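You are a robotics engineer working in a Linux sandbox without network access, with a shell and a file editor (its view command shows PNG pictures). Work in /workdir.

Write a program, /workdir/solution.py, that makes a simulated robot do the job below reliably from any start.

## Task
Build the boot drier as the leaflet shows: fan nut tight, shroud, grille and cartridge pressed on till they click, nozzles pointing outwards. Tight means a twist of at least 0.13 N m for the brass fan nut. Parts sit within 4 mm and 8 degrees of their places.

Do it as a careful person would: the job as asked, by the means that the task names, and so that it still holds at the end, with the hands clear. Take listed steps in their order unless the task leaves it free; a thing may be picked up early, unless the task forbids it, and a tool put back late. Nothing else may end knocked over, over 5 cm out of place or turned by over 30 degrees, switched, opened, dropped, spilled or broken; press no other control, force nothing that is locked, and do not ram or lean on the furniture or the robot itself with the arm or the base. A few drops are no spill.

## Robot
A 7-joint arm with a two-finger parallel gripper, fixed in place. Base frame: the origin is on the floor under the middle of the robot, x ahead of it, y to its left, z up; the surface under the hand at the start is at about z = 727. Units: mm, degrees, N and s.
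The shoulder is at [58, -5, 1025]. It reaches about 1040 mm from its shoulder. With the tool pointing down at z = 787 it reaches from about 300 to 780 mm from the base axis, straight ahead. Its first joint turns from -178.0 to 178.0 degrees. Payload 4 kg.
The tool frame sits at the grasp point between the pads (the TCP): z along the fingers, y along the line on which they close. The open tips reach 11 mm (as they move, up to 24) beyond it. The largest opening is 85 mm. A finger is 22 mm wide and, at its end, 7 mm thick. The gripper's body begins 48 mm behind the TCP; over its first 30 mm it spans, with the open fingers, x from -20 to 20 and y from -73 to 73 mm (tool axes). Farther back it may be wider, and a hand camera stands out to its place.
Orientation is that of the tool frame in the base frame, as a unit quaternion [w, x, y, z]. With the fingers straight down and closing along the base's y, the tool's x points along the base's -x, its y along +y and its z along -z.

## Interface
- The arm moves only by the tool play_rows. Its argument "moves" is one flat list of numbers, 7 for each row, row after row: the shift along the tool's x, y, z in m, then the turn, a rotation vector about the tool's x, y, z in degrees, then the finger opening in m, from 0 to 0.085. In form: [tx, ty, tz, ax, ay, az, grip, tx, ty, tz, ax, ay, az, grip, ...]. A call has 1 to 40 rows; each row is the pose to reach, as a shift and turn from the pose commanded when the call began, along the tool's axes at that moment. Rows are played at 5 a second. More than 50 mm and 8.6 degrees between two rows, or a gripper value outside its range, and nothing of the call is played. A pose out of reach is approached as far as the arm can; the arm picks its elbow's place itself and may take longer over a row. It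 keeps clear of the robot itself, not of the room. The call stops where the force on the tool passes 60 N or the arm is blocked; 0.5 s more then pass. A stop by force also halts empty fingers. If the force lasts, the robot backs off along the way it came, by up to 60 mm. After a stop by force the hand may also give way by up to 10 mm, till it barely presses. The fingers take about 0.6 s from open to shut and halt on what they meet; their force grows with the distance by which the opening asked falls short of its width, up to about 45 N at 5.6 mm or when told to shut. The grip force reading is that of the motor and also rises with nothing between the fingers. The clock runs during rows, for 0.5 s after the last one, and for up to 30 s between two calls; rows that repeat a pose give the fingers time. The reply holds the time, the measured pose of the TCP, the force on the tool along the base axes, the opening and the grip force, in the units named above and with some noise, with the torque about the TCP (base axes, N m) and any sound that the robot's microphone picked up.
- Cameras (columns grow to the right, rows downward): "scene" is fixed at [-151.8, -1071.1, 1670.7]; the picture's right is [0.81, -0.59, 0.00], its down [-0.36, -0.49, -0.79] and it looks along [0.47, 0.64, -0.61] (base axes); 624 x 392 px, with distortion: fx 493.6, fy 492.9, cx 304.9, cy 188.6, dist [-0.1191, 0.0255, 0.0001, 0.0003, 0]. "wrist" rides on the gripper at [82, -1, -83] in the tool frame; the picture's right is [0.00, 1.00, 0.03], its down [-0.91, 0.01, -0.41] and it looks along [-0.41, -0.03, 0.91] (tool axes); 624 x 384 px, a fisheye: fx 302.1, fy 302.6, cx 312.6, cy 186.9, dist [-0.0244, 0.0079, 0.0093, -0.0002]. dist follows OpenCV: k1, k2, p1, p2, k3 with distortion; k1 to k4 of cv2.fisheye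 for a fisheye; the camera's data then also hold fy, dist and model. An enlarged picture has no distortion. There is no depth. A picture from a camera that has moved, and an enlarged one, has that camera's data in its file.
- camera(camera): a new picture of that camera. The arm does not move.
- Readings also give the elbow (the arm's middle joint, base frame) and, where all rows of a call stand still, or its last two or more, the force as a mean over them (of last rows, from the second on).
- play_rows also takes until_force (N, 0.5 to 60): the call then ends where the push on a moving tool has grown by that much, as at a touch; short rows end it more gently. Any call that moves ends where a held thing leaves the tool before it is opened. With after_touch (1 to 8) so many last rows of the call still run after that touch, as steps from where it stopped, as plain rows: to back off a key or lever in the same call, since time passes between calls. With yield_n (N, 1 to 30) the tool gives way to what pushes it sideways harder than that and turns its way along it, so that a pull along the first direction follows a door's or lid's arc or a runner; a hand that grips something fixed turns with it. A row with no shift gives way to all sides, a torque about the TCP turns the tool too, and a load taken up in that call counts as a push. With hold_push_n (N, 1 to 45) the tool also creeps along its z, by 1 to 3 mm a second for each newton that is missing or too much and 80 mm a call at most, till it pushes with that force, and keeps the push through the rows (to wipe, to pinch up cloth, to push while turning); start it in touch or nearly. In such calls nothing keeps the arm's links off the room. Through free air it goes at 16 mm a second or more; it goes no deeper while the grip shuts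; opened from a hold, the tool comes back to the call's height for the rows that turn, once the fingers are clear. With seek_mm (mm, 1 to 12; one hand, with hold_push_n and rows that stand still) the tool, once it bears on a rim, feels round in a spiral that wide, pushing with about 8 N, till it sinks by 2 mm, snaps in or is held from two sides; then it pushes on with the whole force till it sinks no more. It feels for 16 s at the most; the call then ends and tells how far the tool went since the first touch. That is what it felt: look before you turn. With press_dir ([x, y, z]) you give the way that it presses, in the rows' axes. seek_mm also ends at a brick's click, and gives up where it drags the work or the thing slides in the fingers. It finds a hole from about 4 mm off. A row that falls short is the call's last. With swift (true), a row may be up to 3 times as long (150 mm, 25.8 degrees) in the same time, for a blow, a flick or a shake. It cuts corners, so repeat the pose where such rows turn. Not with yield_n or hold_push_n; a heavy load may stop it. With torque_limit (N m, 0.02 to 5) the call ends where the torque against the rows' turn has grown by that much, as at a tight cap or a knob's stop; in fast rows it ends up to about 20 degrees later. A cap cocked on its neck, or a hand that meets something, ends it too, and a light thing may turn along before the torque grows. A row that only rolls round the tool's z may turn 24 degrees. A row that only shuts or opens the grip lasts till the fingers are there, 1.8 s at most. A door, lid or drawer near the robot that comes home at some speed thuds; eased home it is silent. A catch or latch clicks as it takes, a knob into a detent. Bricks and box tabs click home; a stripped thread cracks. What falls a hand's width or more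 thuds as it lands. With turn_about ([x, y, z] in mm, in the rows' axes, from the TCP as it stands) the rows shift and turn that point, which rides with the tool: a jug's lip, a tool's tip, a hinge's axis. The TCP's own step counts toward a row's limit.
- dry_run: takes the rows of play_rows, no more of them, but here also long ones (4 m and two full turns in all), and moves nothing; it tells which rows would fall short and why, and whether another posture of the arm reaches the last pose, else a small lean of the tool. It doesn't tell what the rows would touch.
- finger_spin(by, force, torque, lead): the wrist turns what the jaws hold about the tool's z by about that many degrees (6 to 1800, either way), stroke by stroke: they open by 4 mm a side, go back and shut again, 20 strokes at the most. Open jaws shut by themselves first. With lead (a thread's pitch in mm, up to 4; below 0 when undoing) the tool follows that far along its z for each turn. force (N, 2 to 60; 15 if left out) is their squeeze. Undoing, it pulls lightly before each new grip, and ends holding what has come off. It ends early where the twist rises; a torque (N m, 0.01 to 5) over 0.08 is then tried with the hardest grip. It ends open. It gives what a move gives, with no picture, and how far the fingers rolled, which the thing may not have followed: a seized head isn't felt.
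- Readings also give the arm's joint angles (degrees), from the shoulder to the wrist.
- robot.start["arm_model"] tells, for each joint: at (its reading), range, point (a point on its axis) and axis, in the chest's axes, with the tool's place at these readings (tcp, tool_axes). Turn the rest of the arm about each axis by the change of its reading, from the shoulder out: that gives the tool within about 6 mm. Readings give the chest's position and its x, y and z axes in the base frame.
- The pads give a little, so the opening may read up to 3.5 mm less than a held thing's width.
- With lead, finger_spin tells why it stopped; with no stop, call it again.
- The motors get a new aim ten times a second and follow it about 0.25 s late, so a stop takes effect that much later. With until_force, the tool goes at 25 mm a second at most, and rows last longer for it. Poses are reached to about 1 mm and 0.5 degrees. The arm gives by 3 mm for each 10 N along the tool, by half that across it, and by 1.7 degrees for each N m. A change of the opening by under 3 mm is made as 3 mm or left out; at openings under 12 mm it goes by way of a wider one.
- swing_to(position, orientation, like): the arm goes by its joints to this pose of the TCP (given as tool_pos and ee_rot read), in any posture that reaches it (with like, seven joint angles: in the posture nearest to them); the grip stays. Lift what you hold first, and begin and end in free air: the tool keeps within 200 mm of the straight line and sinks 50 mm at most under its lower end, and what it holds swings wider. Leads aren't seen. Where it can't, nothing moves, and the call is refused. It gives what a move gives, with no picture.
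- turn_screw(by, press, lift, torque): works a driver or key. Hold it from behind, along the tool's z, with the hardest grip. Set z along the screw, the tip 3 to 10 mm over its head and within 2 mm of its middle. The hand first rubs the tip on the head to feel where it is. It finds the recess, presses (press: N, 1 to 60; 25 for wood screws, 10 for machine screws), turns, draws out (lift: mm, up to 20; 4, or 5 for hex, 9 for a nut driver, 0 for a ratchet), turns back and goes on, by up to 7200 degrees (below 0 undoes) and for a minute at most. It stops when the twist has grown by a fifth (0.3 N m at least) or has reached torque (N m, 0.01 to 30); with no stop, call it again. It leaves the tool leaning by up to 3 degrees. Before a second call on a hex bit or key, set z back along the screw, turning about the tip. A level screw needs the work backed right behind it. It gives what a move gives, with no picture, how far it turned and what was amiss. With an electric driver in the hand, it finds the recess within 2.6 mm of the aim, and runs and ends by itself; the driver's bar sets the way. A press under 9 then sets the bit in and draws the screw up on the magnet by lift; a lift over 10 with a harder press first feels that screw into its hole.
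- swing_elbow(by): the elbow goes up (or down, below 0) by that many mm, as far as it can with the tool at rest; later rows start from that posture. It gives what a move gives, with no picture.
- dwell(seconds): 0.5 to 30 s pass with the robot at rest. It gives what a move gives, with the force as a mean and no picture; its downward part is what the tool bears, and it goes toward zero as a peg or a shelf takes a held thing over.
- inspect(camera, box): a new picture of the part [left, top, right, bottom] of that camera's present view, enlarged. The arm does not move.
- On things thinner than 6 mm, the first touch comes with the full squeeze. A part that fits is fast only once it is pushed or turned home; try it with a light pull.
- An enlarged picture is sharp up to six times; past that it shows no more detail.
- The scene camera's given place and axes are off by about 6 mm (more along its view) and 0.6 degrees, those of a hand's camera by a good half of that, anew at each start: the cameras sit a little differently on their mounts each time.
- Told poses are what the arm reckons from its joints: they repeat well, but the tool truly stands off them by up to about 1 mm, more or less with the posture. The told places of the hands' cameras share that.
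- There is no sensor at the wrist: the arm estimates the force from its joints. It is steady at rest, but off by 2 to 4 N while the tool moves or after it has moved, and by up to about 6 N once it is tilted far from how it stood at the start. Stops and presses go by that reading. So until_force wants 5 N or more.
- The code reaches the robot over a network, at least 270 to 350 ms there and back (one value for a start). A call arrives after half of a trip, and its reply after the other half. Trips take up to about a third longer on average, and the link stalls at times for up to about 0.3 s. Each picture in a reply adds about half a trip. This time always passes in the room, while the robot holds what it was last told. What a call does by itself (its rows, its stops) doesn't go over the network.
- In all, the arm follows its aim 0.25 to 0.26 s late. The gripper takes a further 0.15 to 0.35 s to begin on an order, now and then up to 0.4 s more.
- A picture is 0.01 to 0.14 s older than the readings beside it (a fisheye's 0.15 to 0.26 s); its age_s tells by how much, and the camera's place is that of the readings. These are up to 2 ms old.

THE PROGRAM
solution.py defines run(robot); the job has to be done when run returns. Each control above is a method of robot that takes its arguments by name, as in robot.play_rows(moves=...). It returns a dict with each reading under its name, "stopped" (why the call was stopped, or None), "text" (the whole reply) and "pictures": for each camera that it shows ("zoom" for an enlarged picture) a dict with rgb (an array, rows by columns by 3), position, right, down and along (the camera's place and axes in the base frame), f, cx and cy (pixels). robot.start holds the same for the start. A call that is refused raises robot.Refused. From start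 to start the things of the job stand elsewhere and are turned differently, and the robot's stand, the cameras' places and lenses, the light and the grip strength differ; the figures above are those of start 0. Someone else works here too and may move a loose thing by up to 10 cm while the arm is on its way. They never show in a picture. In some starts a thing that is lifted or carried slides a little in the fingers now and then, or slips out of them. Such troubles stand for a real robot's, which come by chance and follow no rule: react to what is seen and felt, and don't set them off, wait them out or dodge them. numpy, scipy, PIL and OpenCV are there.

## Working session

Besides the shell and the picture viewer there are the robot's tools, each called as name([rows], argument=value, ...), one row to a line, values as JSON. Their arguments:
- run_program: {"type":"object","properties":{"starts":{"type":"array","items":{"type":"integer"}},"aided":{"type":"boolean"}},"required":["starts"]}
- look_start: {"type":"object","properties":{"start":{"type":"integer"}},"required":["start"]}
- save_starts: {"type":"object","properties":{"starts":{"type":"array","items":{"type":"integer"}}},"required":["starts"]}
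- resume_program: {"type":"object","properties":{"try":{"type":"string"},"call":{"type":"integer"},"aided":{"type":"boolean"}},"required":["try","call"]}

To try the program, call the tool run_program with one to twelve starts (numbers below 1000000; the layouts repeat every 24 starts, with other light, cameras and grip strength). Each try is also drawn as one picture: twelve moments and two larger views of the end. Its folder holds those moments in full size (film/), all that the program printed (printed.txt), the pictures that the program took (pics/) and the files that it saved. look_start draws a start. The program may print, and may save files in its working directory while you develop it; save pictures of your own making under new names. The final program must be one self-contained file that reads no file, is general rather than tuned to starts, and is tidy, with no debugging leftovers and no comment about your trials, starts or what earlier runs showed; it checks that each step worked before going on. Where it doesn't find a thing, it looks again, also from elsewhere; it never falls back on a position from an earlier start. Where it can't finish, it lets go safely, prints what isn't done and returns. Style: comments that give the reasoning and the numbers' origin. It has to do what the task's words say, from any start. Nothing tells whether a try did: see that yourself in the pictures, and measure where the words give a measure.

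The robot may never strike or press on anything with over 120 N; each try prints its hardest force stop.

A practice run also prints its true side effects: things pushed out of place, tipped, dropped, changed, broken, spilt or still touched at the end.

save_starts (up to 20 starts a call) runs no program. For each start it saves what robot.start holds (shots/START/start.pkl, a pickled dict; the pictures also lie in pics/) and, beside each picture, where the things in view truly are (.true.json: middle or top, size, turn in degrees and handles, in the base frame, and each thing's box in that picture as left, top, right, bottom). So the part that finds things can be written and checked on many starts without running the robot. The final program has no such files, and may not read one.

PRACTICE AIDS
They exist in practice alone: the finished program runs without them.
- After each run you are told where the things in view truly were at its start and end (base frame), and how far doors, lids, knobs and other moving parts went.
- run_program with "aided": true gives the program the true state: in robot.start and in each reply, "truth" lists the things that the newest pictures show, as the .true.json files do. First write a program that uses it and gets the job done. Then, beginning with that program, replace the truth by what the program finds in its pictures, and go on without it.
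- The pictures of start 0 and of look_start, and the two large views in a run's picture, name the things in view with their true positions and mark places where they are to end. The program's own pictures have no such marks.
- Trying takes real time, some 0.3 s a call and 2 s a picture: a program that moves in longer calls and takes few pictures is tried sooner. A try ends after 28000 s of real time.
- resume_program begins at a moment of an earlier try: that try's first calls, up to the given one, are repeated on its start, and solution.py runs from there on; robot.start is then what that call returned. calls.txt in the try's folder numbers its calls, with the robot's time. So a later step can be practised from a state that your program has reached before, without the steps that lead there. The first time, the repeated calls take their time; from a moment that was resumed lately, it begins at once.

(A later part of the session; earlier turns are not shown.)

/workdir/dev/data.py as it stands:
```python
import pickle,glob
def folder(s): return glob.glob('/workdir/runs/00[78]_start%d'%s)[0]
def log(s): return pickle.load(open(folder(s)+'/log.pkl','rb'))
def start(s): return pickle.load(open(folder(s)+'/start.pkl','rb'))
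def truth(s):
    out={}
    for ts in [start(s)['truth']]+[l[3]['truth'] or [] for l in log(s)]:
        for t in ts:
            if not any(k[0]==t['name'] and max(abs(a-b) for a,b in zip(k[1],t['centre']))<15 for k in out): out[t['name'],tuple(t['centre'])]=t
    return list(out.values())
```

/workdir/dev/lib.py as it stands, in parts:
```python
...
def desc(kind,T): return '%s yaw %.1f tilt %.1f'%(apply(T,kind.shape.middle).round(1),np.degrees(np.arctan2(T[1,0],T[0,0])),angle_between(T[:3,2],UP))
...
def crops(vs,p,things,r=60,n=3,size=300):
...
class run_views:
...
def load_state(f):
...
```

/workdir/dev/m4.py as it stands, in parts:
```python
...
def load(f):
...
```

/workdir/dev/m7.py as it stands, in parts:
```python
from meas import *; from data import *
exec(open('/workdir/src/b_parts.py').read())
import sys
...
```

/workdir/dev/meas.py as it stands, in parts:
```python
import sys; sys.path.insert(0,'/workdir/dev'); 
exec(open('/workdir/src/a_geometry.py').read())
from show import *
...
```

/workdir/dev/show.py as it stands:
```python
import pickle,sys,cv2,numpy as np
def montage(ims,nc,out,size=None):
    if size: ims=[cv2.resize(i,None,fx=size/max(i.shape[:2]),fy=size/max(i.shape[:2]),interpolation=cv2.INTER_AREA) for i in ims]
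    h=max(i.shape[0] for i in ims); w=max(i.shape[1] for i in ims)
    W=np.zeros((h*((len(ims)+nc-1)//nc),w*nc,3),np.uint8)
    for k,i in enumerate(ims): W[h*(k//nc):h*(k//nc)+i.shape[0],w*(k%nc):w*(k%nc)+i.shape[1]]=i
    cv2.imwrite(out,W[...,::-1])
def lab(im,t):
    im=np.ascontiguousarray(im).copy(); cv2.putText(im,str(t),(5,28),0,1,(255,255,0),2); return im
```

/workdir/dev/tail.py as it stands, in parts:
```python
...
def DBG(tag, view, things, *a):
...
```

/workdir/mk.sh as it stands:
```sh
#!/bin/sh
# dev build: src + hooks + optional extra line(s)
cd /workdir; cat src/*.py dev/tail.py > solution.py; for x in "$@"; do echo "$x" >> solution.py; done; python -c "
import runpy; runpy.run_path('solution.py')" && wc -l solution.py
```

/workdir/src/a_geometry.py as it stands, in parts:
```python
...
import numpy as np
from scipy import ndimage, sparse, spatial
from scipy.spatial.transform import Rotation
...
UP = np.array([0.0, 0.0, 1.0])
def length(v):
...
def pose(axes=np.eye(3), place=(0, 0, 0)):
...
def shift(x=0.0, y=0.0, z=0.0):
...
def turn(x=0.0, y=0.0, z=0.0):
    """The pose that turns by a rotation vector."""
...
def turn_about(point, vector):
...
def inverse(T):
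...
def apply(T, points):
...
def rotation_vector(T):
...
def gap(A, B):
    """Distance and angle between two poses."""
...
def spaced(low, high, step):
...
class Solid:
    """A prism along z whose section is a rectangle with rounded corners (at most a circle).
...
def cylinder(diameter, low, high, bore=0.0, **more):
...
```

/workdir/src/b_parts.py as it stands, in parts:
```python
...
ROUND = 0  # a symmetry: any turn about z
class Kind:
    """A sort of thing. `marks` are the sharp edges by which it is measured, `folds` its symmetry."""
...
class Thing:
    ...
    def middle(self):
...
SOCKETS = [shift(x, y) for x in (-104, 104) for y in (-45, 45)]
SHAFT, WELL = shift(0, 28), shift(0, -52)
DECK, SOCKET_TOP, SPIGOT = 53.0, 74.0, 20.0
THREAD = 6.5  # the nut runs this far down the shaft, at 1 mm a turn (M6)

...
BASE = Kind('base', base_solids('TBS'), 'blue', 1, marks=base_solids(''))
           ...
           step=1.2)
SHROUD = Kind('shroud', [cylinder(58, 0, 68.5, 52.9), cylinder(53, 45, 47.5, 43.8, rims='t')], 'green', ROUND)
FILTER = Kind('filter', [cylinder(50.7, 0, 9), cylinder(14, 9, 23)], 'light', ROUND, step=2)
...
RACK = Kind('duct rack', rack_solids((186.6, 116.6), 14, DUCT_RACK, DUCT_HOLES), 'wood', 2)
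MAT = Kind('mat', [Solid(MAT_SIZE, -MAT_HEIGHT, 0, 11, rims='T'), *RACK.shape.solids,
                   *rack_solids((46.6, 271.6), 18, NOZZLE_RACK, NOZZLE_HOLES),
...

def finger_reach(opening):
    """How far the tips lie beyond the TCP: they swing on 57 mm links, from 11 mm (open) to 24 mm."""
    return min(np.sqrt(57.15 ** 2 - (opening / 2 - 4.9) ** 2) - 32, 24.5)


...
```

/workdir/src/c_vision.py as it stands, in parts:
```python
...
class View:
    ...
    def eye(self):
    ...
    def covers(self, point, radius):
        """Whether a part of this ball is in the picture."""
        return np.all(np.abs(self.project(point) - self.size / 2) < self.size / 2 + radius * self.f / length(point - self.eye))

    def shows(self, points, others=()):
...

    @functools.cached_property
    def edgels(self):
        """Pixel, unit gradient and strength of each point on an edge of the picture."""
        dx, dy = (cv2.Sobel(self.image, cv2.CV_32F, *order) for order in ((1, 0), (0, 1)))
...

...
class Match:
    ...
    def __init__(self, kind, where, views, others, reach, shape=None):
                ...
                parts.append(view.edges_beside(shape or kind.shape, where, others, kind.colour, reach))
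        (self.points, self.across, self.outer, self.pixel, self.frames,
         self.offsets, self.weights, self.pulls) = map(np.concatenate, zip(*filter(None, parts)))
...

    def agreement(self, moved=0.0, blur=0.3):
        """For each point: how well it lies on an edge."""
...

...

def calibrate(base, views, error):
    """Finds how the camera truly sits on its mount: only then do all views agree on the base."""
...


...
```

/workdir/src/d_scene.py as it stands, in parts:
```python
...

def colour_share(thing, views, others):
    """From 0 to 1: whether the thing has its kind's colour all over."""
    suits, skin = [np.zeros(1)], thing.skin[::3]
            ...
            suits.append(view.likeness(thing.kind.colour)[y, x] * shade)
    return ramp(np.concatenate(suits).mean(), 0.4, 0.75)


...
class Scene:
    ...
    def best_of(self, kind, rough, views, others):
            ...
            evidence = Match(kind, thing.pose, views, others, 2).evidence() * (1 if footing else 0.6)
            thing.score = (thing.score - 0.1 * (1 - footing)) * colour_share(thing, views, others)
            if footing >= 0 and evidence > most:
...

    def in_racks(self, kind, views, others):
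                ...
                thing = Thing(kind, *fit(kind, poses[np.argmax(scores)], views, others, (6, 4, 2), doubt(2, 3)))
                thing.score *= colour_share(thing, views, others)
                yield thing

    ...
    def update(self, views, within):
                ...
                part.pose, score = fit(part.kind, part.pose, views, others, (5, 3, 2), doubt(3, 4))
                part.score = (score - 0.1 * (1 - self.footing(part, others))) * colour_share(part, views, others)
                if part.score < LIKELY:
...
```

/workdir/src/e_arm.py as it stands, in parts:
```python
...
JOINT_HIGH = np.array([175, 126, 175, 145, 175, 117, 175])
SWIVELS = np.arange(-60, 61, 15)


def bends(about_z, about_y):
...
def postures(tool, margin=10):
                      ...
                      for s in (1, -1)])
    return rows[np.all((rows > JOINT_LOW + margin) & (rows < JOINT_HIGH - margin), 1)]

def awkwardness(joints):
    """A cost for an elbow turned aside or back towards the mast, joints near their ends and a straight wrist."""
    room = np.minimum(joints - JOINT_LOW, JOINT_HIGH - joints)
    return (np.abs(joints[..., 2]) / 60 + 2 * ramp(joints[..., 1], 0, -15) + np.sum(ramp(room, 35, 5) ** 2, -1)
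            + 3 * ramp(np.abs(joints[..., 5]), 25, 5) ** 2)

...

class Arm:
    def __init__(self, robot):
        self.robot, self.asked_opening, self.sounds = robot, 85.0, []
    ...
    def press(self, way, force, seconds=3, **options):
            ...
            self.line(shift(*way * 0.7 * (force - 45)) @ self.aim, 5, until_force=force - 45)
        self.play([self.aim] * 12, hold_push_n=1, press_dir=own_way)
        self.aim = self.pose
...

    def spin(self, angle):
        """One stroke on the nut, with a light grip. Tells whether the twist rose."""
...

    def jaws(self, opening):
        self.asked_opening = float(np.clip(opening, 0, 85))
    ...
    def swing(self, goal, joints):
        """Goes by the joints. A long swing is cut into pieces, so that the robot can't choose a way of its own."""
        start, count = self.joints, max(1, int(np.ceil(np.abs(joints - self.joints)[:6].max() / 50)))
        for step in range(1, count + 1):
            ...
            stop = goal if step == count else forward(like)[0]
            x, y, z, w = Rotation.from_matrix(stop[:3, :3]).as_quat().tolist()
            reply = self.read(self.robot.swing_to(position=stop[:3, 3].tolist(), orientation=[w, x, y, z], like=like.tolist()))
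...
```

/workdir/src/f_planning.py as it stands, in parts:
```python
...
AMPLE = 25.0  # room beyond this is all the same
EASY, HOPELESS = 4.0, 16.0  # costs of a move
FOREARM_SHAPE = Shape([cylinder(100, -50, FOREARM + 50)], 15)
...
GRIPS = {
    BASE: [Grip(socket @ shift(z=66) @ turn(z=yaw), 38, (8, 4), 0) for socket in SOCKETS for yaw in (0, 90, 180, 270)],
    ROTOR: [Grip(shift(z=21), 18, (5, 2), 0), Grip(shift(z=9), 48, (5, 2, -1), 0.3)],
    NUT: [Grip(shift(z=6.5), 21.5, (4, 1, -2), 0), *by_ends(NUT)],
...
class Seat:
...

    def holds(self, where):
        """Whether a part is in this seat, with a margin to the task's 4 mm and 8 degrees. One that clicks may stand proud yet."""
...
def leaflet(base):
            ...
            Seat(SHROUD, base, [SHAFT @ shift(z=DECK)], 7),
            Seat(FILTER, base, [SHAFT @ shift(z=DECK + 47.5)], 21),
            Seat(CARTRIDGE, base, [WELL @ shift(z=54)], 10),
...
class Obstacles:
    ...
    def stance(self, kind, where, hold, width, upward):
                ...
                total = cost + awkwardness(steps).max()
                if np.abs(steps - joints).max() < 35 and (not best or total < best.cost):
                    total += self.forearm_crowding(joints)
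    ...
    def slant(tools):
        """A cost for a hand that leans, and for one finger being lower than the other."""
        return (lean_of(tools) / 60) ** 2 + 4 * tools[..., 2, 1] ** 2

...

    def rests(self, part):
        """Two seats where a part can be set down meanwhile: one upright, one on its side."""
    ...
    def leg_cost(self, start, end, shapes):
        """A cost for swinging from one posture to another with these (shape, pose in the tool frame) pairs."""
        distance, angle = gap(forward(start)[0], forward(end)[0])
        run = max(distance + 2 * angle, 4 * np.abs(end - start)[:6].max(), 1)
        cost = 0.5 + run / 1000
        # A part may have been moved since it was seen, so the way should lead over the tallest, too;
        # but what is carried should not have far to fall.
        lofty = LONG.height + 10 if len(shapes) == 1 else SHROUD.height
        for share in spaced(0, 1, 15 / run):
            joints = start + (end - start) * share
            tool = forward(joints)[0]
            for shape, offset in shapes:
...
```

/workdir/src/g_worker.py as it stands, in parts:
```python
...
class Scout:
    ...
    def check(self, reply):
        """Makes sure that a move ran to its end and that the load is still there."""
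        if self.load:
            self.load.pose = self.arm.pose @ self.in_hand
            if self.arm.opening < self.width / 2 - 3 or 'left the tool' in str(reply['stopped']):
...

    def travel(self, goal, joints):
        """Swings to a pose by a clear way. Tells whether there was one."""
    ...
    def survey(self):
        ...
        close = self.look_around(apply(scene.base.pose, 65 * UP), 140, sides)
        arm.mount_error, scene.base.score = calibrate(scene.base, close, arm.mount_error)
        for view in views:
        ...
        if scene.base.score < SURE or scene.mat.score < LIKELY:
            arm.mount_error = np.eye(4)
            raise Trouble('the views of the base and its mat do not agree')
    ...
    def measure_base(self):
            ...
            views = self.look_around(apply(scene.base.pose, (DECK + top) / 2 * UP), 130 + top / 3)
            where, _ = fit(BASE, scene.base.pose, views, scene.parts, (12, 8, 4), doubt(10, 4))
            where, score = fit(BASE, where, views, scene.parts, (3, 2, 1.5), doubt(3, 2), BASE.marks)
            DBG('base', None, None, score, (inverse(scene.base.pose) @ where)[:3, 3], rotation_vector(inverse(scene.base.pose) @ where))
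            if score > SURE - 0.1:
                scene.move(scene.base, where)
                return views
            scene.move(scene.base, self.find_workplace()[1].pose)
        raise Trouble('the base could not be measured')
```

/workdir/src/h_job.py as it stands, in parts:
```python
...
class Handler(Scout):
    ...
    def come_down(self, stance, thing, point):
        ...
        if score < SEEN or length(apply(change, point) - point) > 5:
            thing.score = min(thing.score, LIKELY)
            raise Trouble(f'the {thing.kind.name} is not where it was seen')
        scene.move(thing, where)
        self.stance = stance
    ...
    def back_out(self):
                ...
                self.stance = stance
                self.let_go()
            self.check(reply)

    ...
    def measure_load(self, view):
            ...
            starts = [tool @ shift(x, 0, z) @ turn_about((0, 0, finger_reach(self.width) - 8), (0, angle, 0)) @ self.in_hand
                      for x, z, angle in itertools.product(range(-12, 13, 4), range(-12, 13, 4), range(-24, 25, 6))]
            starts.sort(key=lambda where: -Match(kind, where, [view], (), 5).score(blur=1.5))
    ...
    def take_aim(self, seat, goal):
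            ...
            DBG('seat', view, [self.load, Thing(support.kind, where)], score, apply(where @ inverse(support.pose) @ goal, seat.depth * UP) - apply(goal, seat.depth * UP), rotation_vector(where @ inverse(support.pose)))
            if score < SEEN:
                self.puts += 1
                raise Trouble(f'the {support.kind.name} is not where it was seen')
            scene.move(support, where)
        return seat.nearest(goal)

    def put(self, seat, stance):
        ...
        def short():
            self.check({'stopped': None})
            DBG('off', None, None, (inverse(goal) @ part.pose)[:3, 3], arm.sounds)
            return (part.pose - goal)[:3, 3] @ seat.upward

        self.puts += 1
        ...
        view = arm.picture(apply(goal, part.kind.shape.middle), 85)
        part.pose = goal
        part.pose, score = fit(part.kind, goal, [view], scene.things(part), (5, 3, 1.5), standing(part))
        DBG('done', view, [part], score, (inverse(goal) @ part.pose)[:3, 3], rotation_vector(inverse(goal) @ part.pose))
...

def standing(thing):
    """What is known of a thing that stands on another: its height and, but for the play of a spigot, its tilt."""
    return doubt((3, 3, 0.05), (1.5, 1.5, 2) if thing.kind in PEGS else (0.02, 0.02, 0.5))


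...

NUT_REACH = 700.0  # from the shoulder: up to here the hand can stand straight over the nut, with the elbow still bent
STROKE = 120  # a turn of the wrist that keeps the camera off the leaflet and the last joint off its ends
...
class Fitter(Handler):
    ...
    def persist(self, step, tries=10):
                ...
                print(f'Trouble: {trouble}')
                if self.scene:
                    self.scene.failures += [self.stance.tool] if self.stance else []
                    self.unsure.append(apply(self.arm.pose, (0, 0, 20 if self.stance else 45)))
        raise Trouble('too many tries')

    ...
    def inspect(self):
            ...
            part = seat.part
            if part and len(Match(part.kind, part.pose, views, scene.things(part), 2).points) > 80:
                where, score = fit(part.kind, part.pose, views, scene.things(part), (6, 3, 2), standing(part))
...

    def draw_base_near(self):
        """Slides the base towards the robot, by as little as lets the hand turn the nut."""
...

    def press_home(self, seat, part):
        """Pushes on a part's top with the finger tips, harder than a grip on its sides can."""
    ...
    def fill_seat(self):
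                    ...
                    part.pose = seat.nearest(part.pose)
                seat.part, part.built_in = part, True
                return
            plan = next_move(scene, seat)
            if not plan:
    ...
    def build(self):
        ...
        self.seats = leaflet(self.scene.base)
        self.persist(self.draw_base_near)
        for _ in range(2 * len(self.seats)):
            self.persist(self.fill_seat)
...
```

View /workdir/m.png

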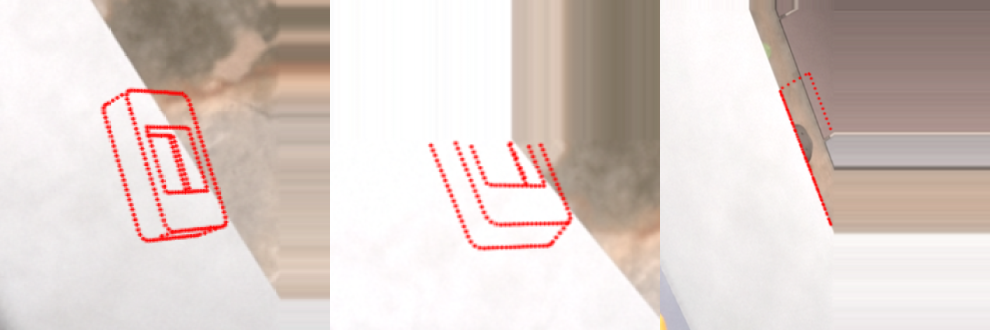

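```bash
cd /workdir && mkdir -p old && cp -r src old/src018 && cat > dev/ed.py <<'EOF'
def sub(f,*pairs):
    p='/workdir/'+f; s=open(p).read()
    for a,b in zip(pairs[::2],pairs[1::2]):
        if isinstance(a,tuple):
            assert s.count(a[0])==1,(a[0],s.count(a[0])); i=s.index(a[0]); j=s.index(a[1],i+1) if a[1] else len(s); s=s[:i]+b+s[j:]
        else:
            assert s.count(a)==1,(a,s.count(a)); s=s.replace(a,b)
    open(p,'w').write(s)
EOF
cat > /tmp/e.py <<'EOF'
exec(open('/workdir/dev/ed.py').read())
sub('src/b_parts.py',("MAT = Kind('mat'","\n\ndef finger_reach"),
"""RACKS = [*RACK.shape.solids, *rack_solids((46.6, 271.6), 18, NOZZLE_RACK, NOZZLE_HOLES),
         Solid(41, 0, 10, 3, 20.4, 10.2, 'TBt', shift(387.5, -25))]
MAT = Kind('mat', [Solid(MAT_SIZE, -MAT_HEIGHT, 0, 11, rims='T'), *RACKS], None, 1, step=4,
           marks=[Solid(MAT_SIZE, -MAT_HEIGHT, 0, 11, rims=''), *RACKS])
""")
sub('src/c_vision.py',
"""        return np.all(np.abs(self.project(point) - self.size / 2) < self.size / 2 + radius * self.f / length(point - self.eye))
""","""        distance = length(point - self.eye)
        return distance < 2 * radius or np.all(np.abs(self.project(point) - self.size / 2) < self.size / 2 + radius * self.f / distance)
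""",
("def calibrate(","\n\n@functools"),
'''def calibrate(scene, views, error):
    """Finds how the camera truly sits on its mount: only then do views from far and near agree on the mat and the base."""
    things, drift = (scene.mat, scene.base), np.zeros(18)
    trust = linalg.block_diag(LEVEL, doubt(20, 5), doubt((4, 4, 6), 0.5))
    for reach in (12, 10, 8, 6, 4, 3, 3, 2, 1.5):
        matches = [Match(t.kind, t.pose, views, scene.things(t), reach, t.kind.shape if reach > 6 else t.kind.marks) for t in things]
        both = copy.copy(matches[0])
        both.gather(match.columns for match in matches)
        lever = np.radians(np.cross(both.points - both.frames[:, :3, 3], both.across))
        mount = np.hstack([-np.einsum('nij,ni->nj', both.frames[:, :3, :3], v) for v in (both.across, lever)])
        slopes = np.c_[linalg.block_diag(*(match.slopes for match in matches)), mount]
        change = both.solve(slopes, reach * np.array([0.5, 0.5, 0.4, 0.3, 0.25, 0.2]), trust, drift)
        for thing, match, own in zip(things, matches, change.reshape(3, 6)):
            thing.pose, thing.score = moved(thing.pose, match.pivot, own), match.score()
        error, drift = error @ shift(*change[12:15]) @ turn(*change[15:]), drift + change
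        for view in views:
            view.frame = view.told @ error
    return error
''',
("        (self.points, self.across, self.outer","    def agreement"),
'''        self.gather(filter(None, parts))
        # How each point moves across its edge as the thing shifts (mm) and turns (degrees) about its middle.
        self.slopes = np.c_[self.across, np.radians(np.cross(self.points - self.pivot, self.across))]

    def gather(self, parts):
        self.columns = [np.concatenate(column) for column in zip(*parts)]
        self.points, self.across, self.outer, self.pixel, self.frames, self.offsets, self.weights, self.pulls = self.columns

''')
sub('src/a_geometry.py',"from scipy import ndimage","from scipy import linalg, ndimage")
sub('src/d_scene.py',
'''def colour_share(thing, views, others):
    """From 0 to 1: whether the thing has its kind's colour all over."""''',
'''def credit(thing, views, others):
    """From 0 to 1: whether the thing has its kind's colour all over, and more than one view shows most of it."""''',
"    return ramp(np.concatenate(suits).mean(), 0.4, 0.75)\n",
"    suits = np.concatenate(suits)\n    return ramp(suits.mean(), 0.4, 0.75) * ramp(len(suits) / len(skin), 0.2, 1.5)\n",
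"(1 - footing)) * colour_share(","(1 - footing)) * credit(",
"thing.score *= colour_share(","thing.score *= credit(",
"others))) * colour_share(","others))) * credit(")
sub('src/e_arm.py',
"SWIVELS = np.arange(-60, 61, 15)\n","SWIVELS = np.arange(-60, 61, 15)\nBENT = 15  # with a straighter wrist the fifth and seventh joints line up, and the robot can't steer them apart\n",
"    return rows[np.all((rows > JOINT_LOW + margin) & (rows < JOINT_HIGH - margin), 1)]",
"    return rows[np.all((rows > JOINT_LOW + margin) & (rows < JOINT_HIGH - margin), 1) & (np.abs(rows[:, 5]) > BENT)]",
"joints near their ends and a straight wrist","joints near their ends and a wrist bent backwards",
"+ 3 * ramp(np.abs(joints[..., 5]), 25, 5) ** 2)","+ 0.7 * ramp(joints[..., 5], 2 * BENT, BENT))",
"class Arm:\n",
'''def joint_path(start, end, step):
    """Postures on the way from one to another, a step apart at most; the last joint may go twice as far.

    Where the wrist passes through straight, all other joints stand still.
    """
    corners, path = [start, end], []
    if start[5] * end[5] < 0:
        straight = start + (end - start) * start[5] / (start[5] - end[5])
        corners[1:1] = [straight + BENT * np.sign(corner[5]) * np.eye(7)[5] for corner in corners]
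    for a, b in itertools.pairwise(corners):
        path.extend(np.linspace(a, b, 2 + int(np.max(np.abs(b - a) / (1, 1, 1, 1, 1, 1, 2)) / step))[1:])
    return path


class Arm:
''',
("    def spin(self","    def jaws"),"",
("        start, count = self.joints, max(1","            x, y, z, w = Rotation"),
'''        path = [self.joints, *joint_path(self.joints, joints, 50)]
        for before, after in itertools.pairwise(path):
            like = joints if after is path[-1] else self.joints + after - before
            stop = goal if after is path[-1] else forward(like)[0]
''')
sub('src/f_planning.py',
"""                if np.abs(steps - joints).max() < 35 and""","""                if np.abs(steps - joints).max() < 2 * BENT and""",
'''        """A cost for a hand that leans, and for one finger being lower than the other."""
        return (lean_of(tools) / 60) ** 2 + 4 * tools[..., 2, 1] ** 2''',
'''        """A cost for a hand that leans, for one finger being lower than the other, and for a camera too low to see much."""
        return (lean_of(tools) / 60) ** 2 + 4 * tools[..., 2, 1] ** 2 + 3 * ramp(tools[..., 2, 0], -0.4, -0.9) ** 2''',
("        distance, angle = gap(forward(start)[0], forward(end)[0])","        # A part may have been moved"),
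'''        path = joint_path(start, end, 1.5)
        cost = 0.5 + np.sum(length(np.diff([forward(joints)[0][:3, 3] for joints in path], axis=0))) / 1000 + len(path) / 200
''',
'''        for share in spaced(0, 1, 15 / run):
            joints = start + (end - start) * share
''','''        for joints in path:
''',
'''    def holds(self, where):''',
'''    def fill(self, part):
        """Notes that a part is built in. Of its like poses it gets the first goal's, from which the seats on it count."""
        self.part, part.built_in = part, True
        part.pose = min(alike(self.kind, part.pose), key=lambda where: gap(where, self.goals[0])[1])

    def holds(self, where):''',
"    BASE: [Grip(socket @ shift(z=66) @ turn(z=yaw), 38, (8, 4), 0) for socket in SOCKETS for yaw in (0, 90, 180, 270)],\n","",
"shift(z=DECK + 47.5)], 21)","shift(z=DECK + 50)], 18.5)")
sub('src/g_worker.py',
("        if self.load:\n            self.load.pose","    def travel"),
'''        trouble = reply['stopped']
        if self.load:
            self.load.pose = self.arm.pose @ self.in_hand
            if self.arm.opening < self.width / 2 - 0.5 or 'left the tool' in str(trouble):
                self.scene.parts.remove(self.load)
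                trouble, self.load = f'the {self.load.kind.name} has slipped out of the fingers', None
        if trouble:
            self.unsure.append(apply(self.arm.pose, 20 * UP))
            raise Trouble(trouble)

''',
("        arm.mount_error, scene.base.score = calibrate","            arm.mount_error = np.eye(4)"),
'''        arm.mount_error = calibrate(scene, views + close, arm.mount_error)
        if min(scene.base.score, scene.mat.score) < LIKELY:
''',
("            where, _ = fit(BASE, scene.base.pose, views","            DBG('base'"),
'''            starts = scene.base.pose, fit(BASE, scene.base.pose, views, scene.parts, (12, 8, 4), doubt(10, 4))[0]
            where, score = max((fit(BASE, start, views, scene.parts, (3, 2, 1.5), doubt(3, 1), BASE.marks) for start in starts),
                               key=lambda found: found[1])
''',
"            if score > SURE - 0.1:","            if score > LIKELY:",
"            scene.move(scene.base, self.find_workplace()[1].pose)\n",
"            for thing, found in zip((scene.mat, scene.base), self.find_workplace()):\n                scene.move(thing, found.pose)\n")
sub('src/h_job.py',
"""            thing.score = min(thing.score, LIKELY)
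            raise Trouble""","""            thing.score = min(thing.score, LIKELY)
            self.unsure.append(point)
            raise Trouble""",
"itertools.product(range(-12, 13, 4), range(-12, 13, 4), range(-24, 25, 6))","itertools.product(range(-10, 11, 5), range(-10, 11, 5), range(-77, 78, 7))",
"""            if score < SEEN:
                self.puts += 1
                raise Trouble(f'the {support.kind.name} is not where it was seen')
            scene.move(support, where)
""","""            if score > SEEN:
                scene.move(support, where)
            elif not self.stance:  # from close by, the load may well hide too much
                self.puts += 1
                self.unsure.append(scene.base.middle)
                raise Trouble(f'the {support.kind.name} is not where it was seen')
""",
("NUT_REACH = ","TIGHT = "),"STROKE = 90  # a turn of the hand that keeps the camera off the leaflet and the last joint off its ends\n",
("                if self.scene:\n","        raise Trouble('too many"),
"""                if self.stance:
                    self.scene.failures.append(self.stance.tool)
                    self.unsure.append(self.stance.part[:3, 3])
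""",
"            if part and len(Match(","            if part and not part.clicked and len(Match(",
("    def draw_base_near","    def press_home"),
'''    def twist(self, turned):
        """Tries the nut with the hardest grip. The arm's estimate holds steady at rest, so what it loses on opening was the twist."""
        arm = self.arm
        arm.jaws(0)
        arm.play([turned(angle) @ arm.aim for angle in (0.6, 1.2, 1.8, 2.4)])
        arm.rest(1)
        loaded = arm.torque
        arm.jaws(self.stance.opening)
        arm.rest(1)
        DBG('twist', None, None, (loaded - arm.torque)[2])
        return (loaded - arm.torque)[2]

    def screw_on(self, seat, nut):
        """Turns the nut, stroke by stroke, until it bears the twist. A far nut is only reached by a leaning hand."""
        def turned(angle):
            return turn_about(seat.goals[0][:3, 3], -angle * seat.upward)

        arm, width = self.arm, GRIPS[NUT][0].width
        stance = Obstacles(self.scene, nut).stroke(seat, width)
        if not stance:
            raise Trouble('the hand has no room to turn the nut')
        start = self.come_down(stance, self.scene.base, nut.middle) @ stance.tool
        arm.sounds = []
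        for done in range(0, round(1.5 * THREAD * 360), STROKE):
            arm.jaws(width - 2)  # a light grip, which slips before the thread comes to harm
            stopped = arm.play([turned(angle) @ start for angle in np.linspace(0, STROKE, 13)[1:]], torque_limit=0.2)['stopped']
            if stopped:
                arm.aim = arm.pose
            arm.jaws(stance.opening)
            if (stopped or done > THREAD * 360) and any(self.twist(turned) > TIGHT for _ in range(2)):
                break
            self.check(arm.line(start))
        else:
            raise Trouble('the fan nut does not come tight')
        DBG('tight', None, None, done, arm.sounds)
        self.back_out()
        nut.pose = shift(*-THREAD * seat.upward) @ seat.goals[0]

''',
"                seat.part, part.built_in = part, True\n                return\n","                return seat.fill(part)\n",
"        self.persist(self.draw_base_near)\n","",
"STROKE = 90  # a turn of the hand that keeps the camera off the leaflet and the last joint off its ends\n","")
sub('src/f_planning.py',
"EASY, HOPELESS =","STROKE = 90  # a turn of the nut that keeps the camera off the leaflet and the last joint off its ends\nEASY, HOPELESS =",
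"    def rests(self, part):",
'''    def stroke(self, seat, width):
        """The stance from which the hand has most room for a clockwise stroke on the nut, or None."""
        arcs = []
        for lean in (0, 10, -10, 20, -20, 30, -30):
            # The tips stay 3.5 mm over the rotor's hub, and the nut comes down between the pads.
            hold = shift(z=3.5 - THREAD) @ turn(y=180 + lean) @ shift(z=-finger_reach(width))
            ring = [self.best_stance(NUT, [goal], hold, width, seat.upward) for goal in seat.goals[::-1]]
            arcs += [(ring * 2)[i:i + len(ring) * STROKE // 360 + 1] for i in range(len(ring))]
        arcs = [arc for arc in arcs if all(arc) and np.abs(np.diff([stance.joints for stance in arc], axis=0)).max() < 2 * BENT]
        return min(arcs, key=lambda arc: max(stance.cost for stance in arc))[0] if arcs else None

    def rests(self, part):''')
EOF
python /tmp/e.py && cat dev/t5.py && ./mk.sh && grep -n " off " runs/018_start*/out.txt | head -0; for r in 72 75 94 85; do grep -A9 "plan filter" runs/018_start$r/out.txt | grep " off " | tail -1; done
```

```text
from lib import *
def play(sc,out,seats=None):
    t=time.time()
    for seat in seats or leaflet(sc.base):
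        out+=' %s:'%seat.kind.name.replace('fan ','')[:3]; p=None
        for n in range(5):
            if not sc.loose(seat.kind): out+='?'; break
            t1=time.time(); b=next_move(sc,seat)
            if not b: out+='NONE'; break
            if b.cost>2 or b.seat is not seat: out+='%s%.1f/%.0f/%.0f%s%s'%('' if b.part.kind is seat.kind else '('+b.part.kind.name+')',b.cost,lean_of(b.pick.tool),lean_of(b.place.tool),'[%.0fs]'%(time.time()-t1) if time.time()-t1>20 else '','' if b.seat is seat else '>')
            b.part.pose=b.place.part
            if b.seat is seat: p=b.part; break
        else: out+='LOOP'
        p=p or (sc.loose(seat.kind) or [None])[0]
        if p is None: p=Thing(seat.kind,None); sc.parts.append(p)
        p.pose=seat.goals[0]; p.built_in=True; seat.part=p
        if out.endswith(':'): out=out[:-5]
    return out+' %.0fs'%(time.time()-t)
def one(s):
    sc=load_scene('scene%d.pkl'%s)
    if s>100: sc.strangers[:]=100
    for p in sc.loose(NUT): p.pose=shift(*p.middle)@shift(z=-6.25)
    way=(SHOULDER-(sc.base.pose@SHAFT)[:3,3])*(1,1,0)
    if length(way)>700: sc.base.pose=shift(*unit(way)*min(length(way)-685,45))@sc.base.pose
    return play(sc,'%d'%s)
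if __name__=='__main__':
    from multiprocessing import Pool
    print({k.name:len(holds(k)) for k in GRIPS})
    for r in Pool(2).imap(one,list(map(int,sys.argv[1:]))): print(r,flush=True)
2132 solution.py
#234 660s/740 off [-0.07  0.57  2.5 ] []
#493 1407s/1387 off [0.14 0.55 5.4 ] []
#413 1094s/1079 off [-0.93 -0.11  4.78] []
#329 882s/875 off [-0.3  -0.26  2.89] []
```

```bash
cd /workdir && for r in 75 94; do grep -A11 "plan filter" runs/018_start$r/out.txt | cut -c1-140; done; grep "^41[0-9] " runs/018_start94/moves.txt | cut -c1-250; cat > /tmp/a.py <<'EOF'
exec(open('dev/lib.py').read())
for run in ('018_start75','018_start77','018_start85','018_start94','018_start73'):
    V=run_views(run); sc=Scene(*V[3].things[:2]); vs=V[3:23]
    for v in vs: v.frame=v.told
    t=time.time(); err=calibrate(sc,vs,np.eye(4)); print(run,err[:3,3],rotation_vector(err),sc.mat.score,sc.base.score,desc(BASE,sc.base.pose),time.time()-t)
    if run.endswith('75'):
        vs=V[119:125]
        for v in vs: v.frame=v.told@err
        T=vs[0].things; b=T[1]; b.pose,s=fit(BASE,b.pose,vs,T[2:],(3,2,1.5),doubt(3,1),BASE.marks); print(s)
        for t in T:
            if t.kind in (FILTER,SHROUD):
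                p,s=fit(t.kind,t.pose,vs,[o for o in T if o is not t],(6,3,2,1.5)); print(t.kind.name,s,(inverse(b.pose)@p)[:3,2:].T)
EOF
OMP_NUM_THREADS=1 python /tmp/a.py
```

```text
#471 1361s/1349 plan filter 1.44 14 1.69 0.16 36 20 base
#476 1373s/1355 018_pick v99 0.81 [ 0.19 -0.4  -0.  ] 0.69
#485 1390s/1367 held 0.68 0.68 [-0.64  0.07  0.57] [ 0.03 -1.59  0.  ]
#485 1390s/1367 019_seat v100 0.79 [-0.78  0.14 -0.01] [0.01 0.   0.07]
#489 1395s/1371 held 0.68 0.68 [0.3  0.   0.32] [ 0.07 -0.59  0.  ]
#489 1395s/1371 020_seat v101 0.8 [ 0.12 -0.09 -0.01] [ 0.    0.   -0.02]
#491 1400s/1376 off [-0.48  0.14  3.11] []
#491 1400s/1376 off [-0.48  0.14  3.11] []
#491 1400s/1376 off [-0.48  0.14  3.11] []
#493 1407s/1387 off [0.14 0.55 5.4 ] []
#497 1413s/1391 021_done v102 0.54 [2.3  0.67 0.01] [ 0. -0.  0.]
#509 1434s/1401 base 0.73 [-0.38 -0.66  0.83] [-0.02 -0.04 -0.06]
#215 657s/712 plan filter 1.27 14 1.32 0.23 36 20 base
#221 673s/721 014_pick v39 0.84 [ 0.52 -0.15 -0.01] 0.47
#229 691s/737 held 0.72 0.72 [ 0.25 -0.7   0.68] [-0.17  0.71 -0.01]
#229 691s/737 015_seat v40 0.68 [-0.04  0.05  0.01] [-0.   -0.   -0.01]
#233 696s/741 held 0.77 0.77 [-0.05  0.15  0.04] [-0.04  0.25 -0.01]
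#233 696s/741 016_seat v41 0.75 [0.17 0.06 0.  ] [ 0.   -0.   -0.03]
#235 701s/749 off [0.27 0.55 3.05] []
#235 701s/749 off [0.27 0.55 3.05] []
#235 701s/749 off [0.27 0.55 3.05] []
#237 708s/766 off [0.35 0.7  2.95] []
#241 714s/771 017_done v42 0.52 [2.59 0.25 0.01] [-0.  0.  0.]
#252 738s/786 base 0.79 [-0.48  0.14 -0.37] [-0.01 -0.03 -0.  ]
--
#262 757s/805 plan filter 1.6 14 0.6 0.2 24 20 base
#266 771s/811 018_pick v49 0.74 [-0.33 -0.04  0.  ] 0.46
#273 788s/824 held 0.74 0.74 [ 0.26 -0.45  0.01] [-0.16  0.31  0.  ]
#273 788s/824 019_seat v50 0.67 [-0.18 -0.68  0.02] [-0.   -0.    0.06]
#277 793s/829 held 0.79 0.79 [ 0.26 -0.02  0.1 ] [-0.1   0.2   0.01]
#277 793s/829 020_seat v51 0.74 [-0.09  0.15  0.03] [-0.   -0.   -0.08]
#279 798s/834 off [0.41 0.51 3.67] []
#279 798s/834 off [0.41 0.51 3.67] []
#279 798s/834 off [0.41 0.51 3.67] []
#281 805s/850 off [0.23 0.01 3.77] []
#285 811s/855 021_done v52 0.48 [3.2  0.24 0.01] [-0.  0. -0.]
#296 835s/867 base 0.81 [-0.68  0.22 -0.22] [0.01 0.04 0.03]
--
#306 854s/885 plan filter 1.6 14 0.82 0.23 24 20 base
#310 872s/893 022_pick v59 0.76 [ 0.42 -0.18 -0.  ] 0.21
#317 893s/908 held 0.74 0.74 [ 0.27 -0.74  0.03] [-0.18  0.51 -0.  ]
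#317 893s/908 023_seat v60 0.66 [-0.47 -0.68  0.03] [-0.01  0.    0.03]
#321 898s/912 held 0.76 0.76 [-0.03  0.12  0.2 ] [-0.14  0.17  0.  ]
#321 898s/912 024_seat v61 0.76 [0.17 0.12 0.03] [-0.  0.  0.]
#323 903s/917 off [0.56 0.42 3.74] []
#323 903s/917 off [0.56 0.42 3.74] []
#323 903s/917 off [0.56 0.42 3.74] []
#325 910s/932 off [0.16 0.19 3.74] []
#329 916s/937 025_done v62 0.51 [2.95 0.26 0.01] [-0.  0.  0.]
#340 938s/949 base 0.79 [-0.59  0.27  0.22] [ 0.01 -0.01 -0.05]
--
#350 957s/967 plan filter 1.6 14 0.35 0.21 24 20 base
#354 972s/973 026_pick v69 0.65 [-0.27 -1.34 -0.  ] 0.03
#361 983s/982 held 0.73 0.73 [-0.13 -0.71  0.33] [-0.18 -0.43  0.01]
#361 983s/982 027_seat v70 0.7 [-0.2  -0.65  0.  ] [ 0.   -0.    0.06]
#365 988s/987 held 0.8 0.8 [-0.16  0.28 -0.15] [-0.12 -0.15  0.  ]
#365 988s/987 028_seat v71 0.72 [-0.1  -0.26  0.04] [-0.01  0.   -0.08]
#367 993s/992 off [0.51 0.6  3.32] []
#367 993s/992 off [0.51 0.6  3.32] []
#367 993s/992 off [0.51 0.6  3.32] []
#369 1000s/1005 off [0.35 0.29 5.43] []
#373 1005s/1008 029_done v72 0.53 [ 2.43 -0.01  0.01] [-0.  0.  0.]
#384 1029s/1020 base 0.82 [-0.9   0.28 -0.3 ] [-0.01 -0.    0.01]
--
#394 1048s/1037 plan filter 1.6 14 0.27 0.2 24 20 base
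#398 1062s/1042 030_pick v79 0.66 [-0.89 -0.32 -0.  ] 0.61
#405 1078s/1054 held 0.77 0.77 [ 0.1  -0.4  -0.31] [ 0.08 -0.75  0.01]
#405 1078s/1054 031_seat v80 0.67 [ 0.14 -0.27  0.03] [ 0.01  0.   -0.11]
#409 1082s/1058 held 0.79 0.79 [ 0.08  0.   -0.11] [ 0.07 -0.13  0.  ]
#409 1082s/1058 032_seat v81 0.71 [0.   0.07 0.03] [0.   0.   0.11]
#411 1087s/1064 off [ 0.1  -0.52  4.18] []
#411 1087s/1064 off [ 0.1  -0.52  4.18] []
#411 1087s/1064 off [ 0.1  -0.52  4.18] []
#413 1094s/1079 off [-0.93 -0.11  4.78] []
#417 1100s/1084 033_done v82 0.53 [ 1.9  -0.2  -0.01] [0. 0. 0.]
#428 1123s/1097 base 0.81 [-0.18 -0.17 -0.  ] [0.02 0.02 0.01]
410 1083.9 play_rows {} 1 [-0.26 -0.06  2.08 -0.07  0.13 -0.11  0.  ] -> [695.5, 41.4, 903.1] F [-0.8, -1.3, 2.1] T [0.18, -0.16, 0.2] 13.6 q [  5.  52.   2.  52.  -1.  76. -82.] {}
411 1087.2 play_rows {'until_force': 8} 12 [-0.49 -0.07 28.    0.    0.    0.    0.  ] -> [695.5, 42.3, 883.4] F [-1.7, -0.7, 2.6] T [0.21, -0.11, 0.34] 13.6 q [  5.  52.   2.  54.  -1.  74. -82.] {'stopped': 'stopped in row 12: FORCE'}
412 1091.0 play_rows {'hold_push_n': 15, 'press_dir': [-0.0173, -0.0027, 0.9998]} 15 [0. 0. 0. 0. 0. 0. 0.] -> [695.8, 42.1, 883.3] F [-4.4, -0.1, 14.4] T [0.24, 0.12, 0.3] 13.6 q [  5.  53.   2.  54.  -1.  74. -82.] {}
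413 1094.2 play_rows {'hold_push_n': 1, 'press_dir': [-0.0173, -0.0027, 0.9998]} 12 [0. 0. 0. 0. 0. 0. 0.] -> [695.3, 41.2, 884.0] F [-0.7, -1.2, 0.2] T [0.36, 0.12, 0.32] 13.6 q [  5.  52.   3.  54.  -1.  74. -82.] {}
414 1095.7 play_rows {} 1 [ 0.  0.  0.  0.  0.  0. 20.] -> [695.3, 41.2, 884.0] F [-0.7, -1.3, 0.2] T [0.36, 0.12, 0.31] 20.1 q [  5.  52.   3.  54.  -1.  74. -82.] {}
415 1098.7 play_rows {'until_force': 30} 11 [  0.91  -0.07 -50.9    0.     0.     0.    20.  ] -> [695.0, 41.6, 935.3] F [-1.0, 0.9, -1.2] T [-0.01, -0.16, -0.1] 20.1 q [  5.  50.   3.  48.  -2.  81. -82.] {}
416 1100.0 dwell {'seconds': 0.5}  -> [695.0, 41.6, 934.8] F [-0.9, 0.8, -1.2] T [0.0, -0.15, -0.1] 20.1 q [  5.  50.   3.  48.  -2.  81. -82.] {}
418 1102.3 play_rows {} 1 [ 0.  0.  0.  0.  0.  0. 85.] -> [695.0, 41.6, 934.9] F [-1.0, 0.8, -1.2] T [0.0, -0.16, -0.1] 84.7 q [  5.  50.   3.  48.  -2.  81. -82.] {}
419 1107.5 swing_to   -> [561.0, 31.5, 1087.8] F [2.1, -0.1, -1.4] T [0.23, 0.06, 0.14] 84.7 q [ 4. 10. -1. 92.  4. 55. -1.] {}
018_start75 [-3.1   1.31  0.49] [0.29 0.2  0.31] 0.594296170866279 0.74896510970142 [713.3   0.1 779.9] yaw -73.5 tilt 0.2 1.4924795627593994
0.7281842651313176
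shroud 0.6193080881409407 [[ 0.   -0.    1.  ]
 [-0.36 28.08 52.55]]
filter 0.671351135451625 [[ -0.    -0.02   1.  ]
 [  0.12  27.53 103.86]]
018_start77 [ 1.79  1.65 -0.56] [ 0.14  0.21 -0.  ] 0.6941232347198808 0.7196817493138823 [722.3 -60.7 787.2] yaw -14.1 tilt 0.9 1.4247972965240479
018_start85 [1.74 2.8  7.36] [ 0.03 -0.53  0.17] 0.7315913186582905 0.8110228630038826 [ 750.9 -134.3  791.2] yaw -109.4 tilt 0.1 1.345660924911499
018_start94 [ 0.41 -1.26 -1.31] [-0.09 -0.06 -0.28] 0.6652370846089936 0.7905999399376912 [667.3  43.3 790.3] yaw -93.6 tilt 0.1 1.3956565856933594
018_start73 [ 3.28  5.86 -6.88] [-0.15 -0.38 -0.11] 0.6720945632424918 0.8225836074521208 [749.5 -33.  794.7] yaw -74.7 tilt 4.8 1.3314180374145508
```

```bash
cd /workdir && cat > /tmp/a.py <<'EOF'
exec(open('dev/lib.py').read())
V=run_views('018_start94'); sc=Scene(*V[3].things[:2]); vs=V[3:23]
for v in vs: v.frame=v.told
err=calibrate(sc,vs,np.eye(4))
ims=[]
for i in (34,35,36,38,40,41):
    v=V[i]; v.frame=v.told@err; b=v.things[1]
    T=[Thing(NUT,b.pose@SHAFT@shift(z=85))] if i<38 else [Thing(SHROUD,b.pose@SHAFT@shift(z=DECK))]
    ims+=crops([v],apply(b.pose@SHAFT,(0,0,95)),T,25 if i<38 else 45,1,440)
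cv2.imwrite('m.png',np.vstack([np.hstack(ims[:3]),np.hstack(ims[3:])])[...,::-1])
EOF
OMP_NUM_THREADS=1 python /tmp/a.py
```

```text
(no output)
```

View /workdir/m.png

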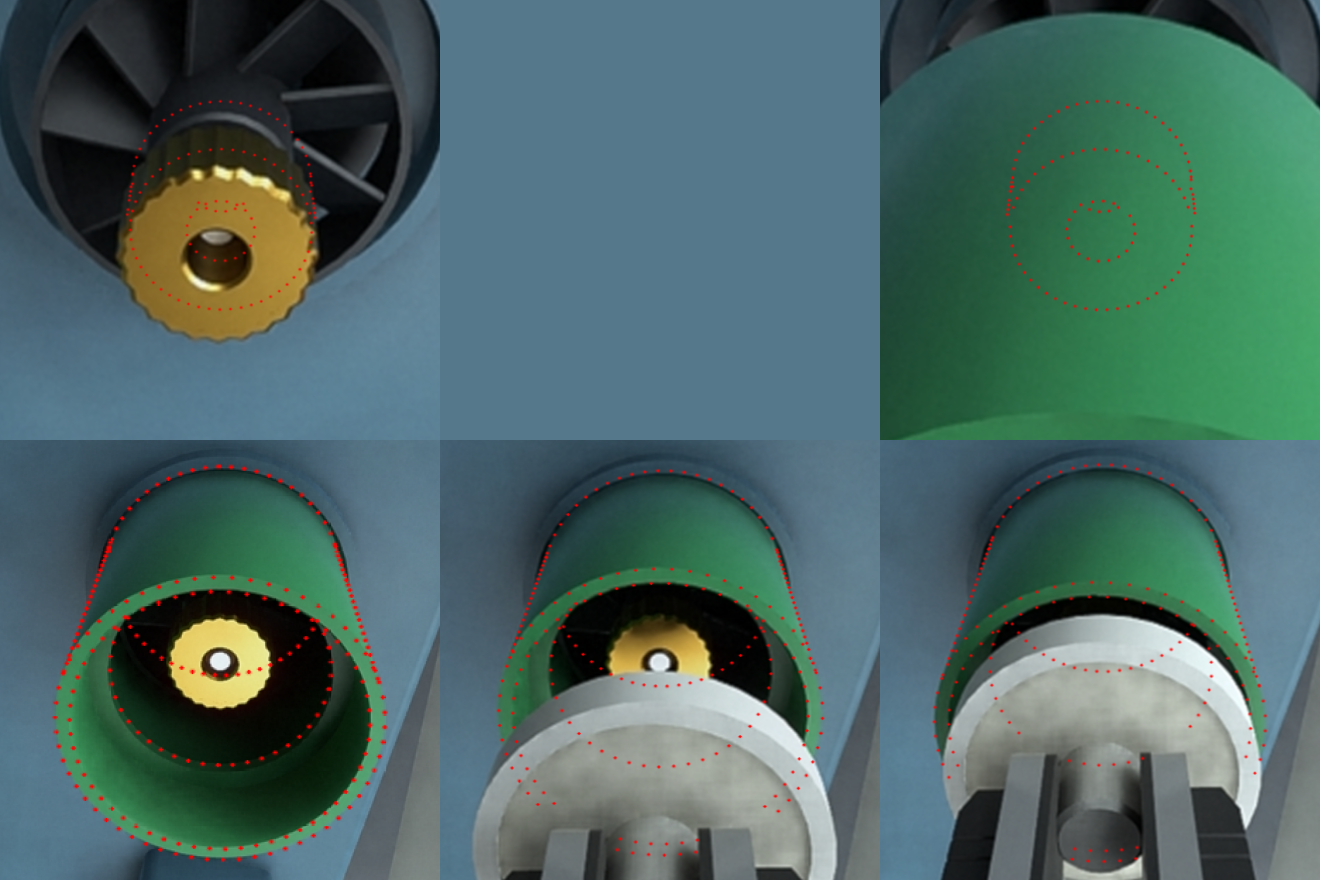

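```bash
cd /workdir && cat > /tmp/e.py <<'EOF'
exec(open('/workdir/dev/ed.py').read())
sub('src/b_parts.py',"cylinder(53, 45, 47.5, 43.8, rims='t')","cylinder(53, LEDGE - 3, LEDGE, 43.8, rims='t')",
"THREAD = 6.5 ","LEDGE = 50.7  # inside the shroud, for the filter\nTHREAD = 6.5 ")
sub('src/f_planning.py',"shift(z=DECK + 50)], 18.5)","shift(z=DECK + LEDGE)], SHROUD.height - LEDGE)")
sub('src/e_arm.py',"self.play([self.aim] * 12, hold_push_n=1, press_dir=own_way)","self.play([self.aim] * 12, hold_push_n=3, press_dir=own_way)  # less would be lost in the reading's error")
sub('src/h_job.py',
("def standing(thing):","\n\n# -----"),
'''def standing(thing):
    """What is known of a thing that stands on another: its height and, but for the play of a spigot, its tilt."""
    return doubt((3, 3, 0.05), (0.4, 0.4, 2) if thing.kind in PEGS else (0.02, 0.02, 0.5))
''',
("        part.pose = goal\n","\n\ndef standing"),
'''        where, score = fit(part.kind, goal, [view], scene.things(part), (5, 3, 1.5), standing(part))
        DBG('done', view, [Thing(part.kind, where)], score, (inverse(goal) @ where)[:3, 3], rotation_vector(inverse(goal) @ where))
        # A round part that went home has less play in its seat than one picture has error.
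        part.pose = goal if home and seat.depth and part.kind.folds == ROUND else where
        if not (part.clicked or home and score > LIKELY):
            self.unsure.append(part.middle)
''',
"            DBG('off', None, None, (inverse(goal) @ part.pose)[:3, 3], arm.sounds)\n","",
"        self.let_go()\n        view =","        DBG('off', None, None, (inverse(goal) @ part.pose)[:3, 3], arm.sounds)\n        self.let_go()\n        view =")
sub('dev/t5.py',("    way=(SHOULDER","    return play"),"",
"        for n in range(5):","        if seat.kind is SHROUD:\n            s0=[s for s in leaflet(sc.base) if s.kind is NUT][0]; st=Obstacles(sc,*[p for p in sc.parts if p.kind is NUT]).stroke(s0,21.5); out=out[:-5]+' stroke:%s'%(st and '%.1f/%.0f'%(st.cost,lean_of(st.tool)))+out[-5:]\n        for n in range(5):")
EOF
python /tmp/e.py && ./mk.sh && cat > /tmp/a.py <<'EOF'
exec(open('dev/lib.py').read())
for f in ('73/state92','85/state*','72/state*','75/state*'):
    sc=load_state(sorted(glob.glob('runs/018_start%s.pkl'%f),key=lambda x:(len(x),x))[0]); seat=leaflet(sc.base)[1]; t=time.time()
    st=Obstacles(sc).stroke(seat,21.5); print(f,st and (st.cost,lean_of(st.tool),st.joints),time.time()-t)
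a=np.array([-33,23,-3,87,-20,20,110.]); b=np.array([-25,22,-1,101,-61,-19,81.]); print(np.array(joint_path(a,b,50)), len(joint_path(a,a,50)))
EOF
OMP_NUM_THREADS=1 python /tmp/a.py
```

```text
2134 solution.py
73/state92 (np.float64(0.3713813771099405), np.float64(16.642591115187358), array([ -8.94,  61.35,  -0.  ,  42.25, -16.06,  69.99,  58.56])) 0.9791522026062012
85/state* (np.float64(0.38201708665584627), np.float64(19.83524708693883), array([-19.01,  60.45,  -0.  ,  45.53, -18.91,  65.03,  66.55])) 0.9061126708984375
72/state* (np.float64(0.27277092535334924), np.float64(0.2096784275490013), array([-19.68,  49.78,   0.  ,  65.69,  -0.23,  64.57, -30.34])) 2.3191120624542236
75/state* (np.float64(0.30001460592837675), np.float64(9.908427271803845), array([ -4.11,  60.47,  -0.  ,  44.8 , -10.23,  73.52,  83.73])) 1.7898454666137695
[[-28.9   22.49  -1.97  94.18 -41.03  15.    95.13]
 [-28.9   22.49  -1.97  94.18 -41.03 -15.    95.13]
 [-25.    22.    -1.   101.   -61.   -19.    81.  ]] 1
```

```bash
cd /workdir && ./mk.sh "_l0 = leaflet" "def leaflet(base): return _l0(base)[:4]"
```

```text
2136 solution.py
```

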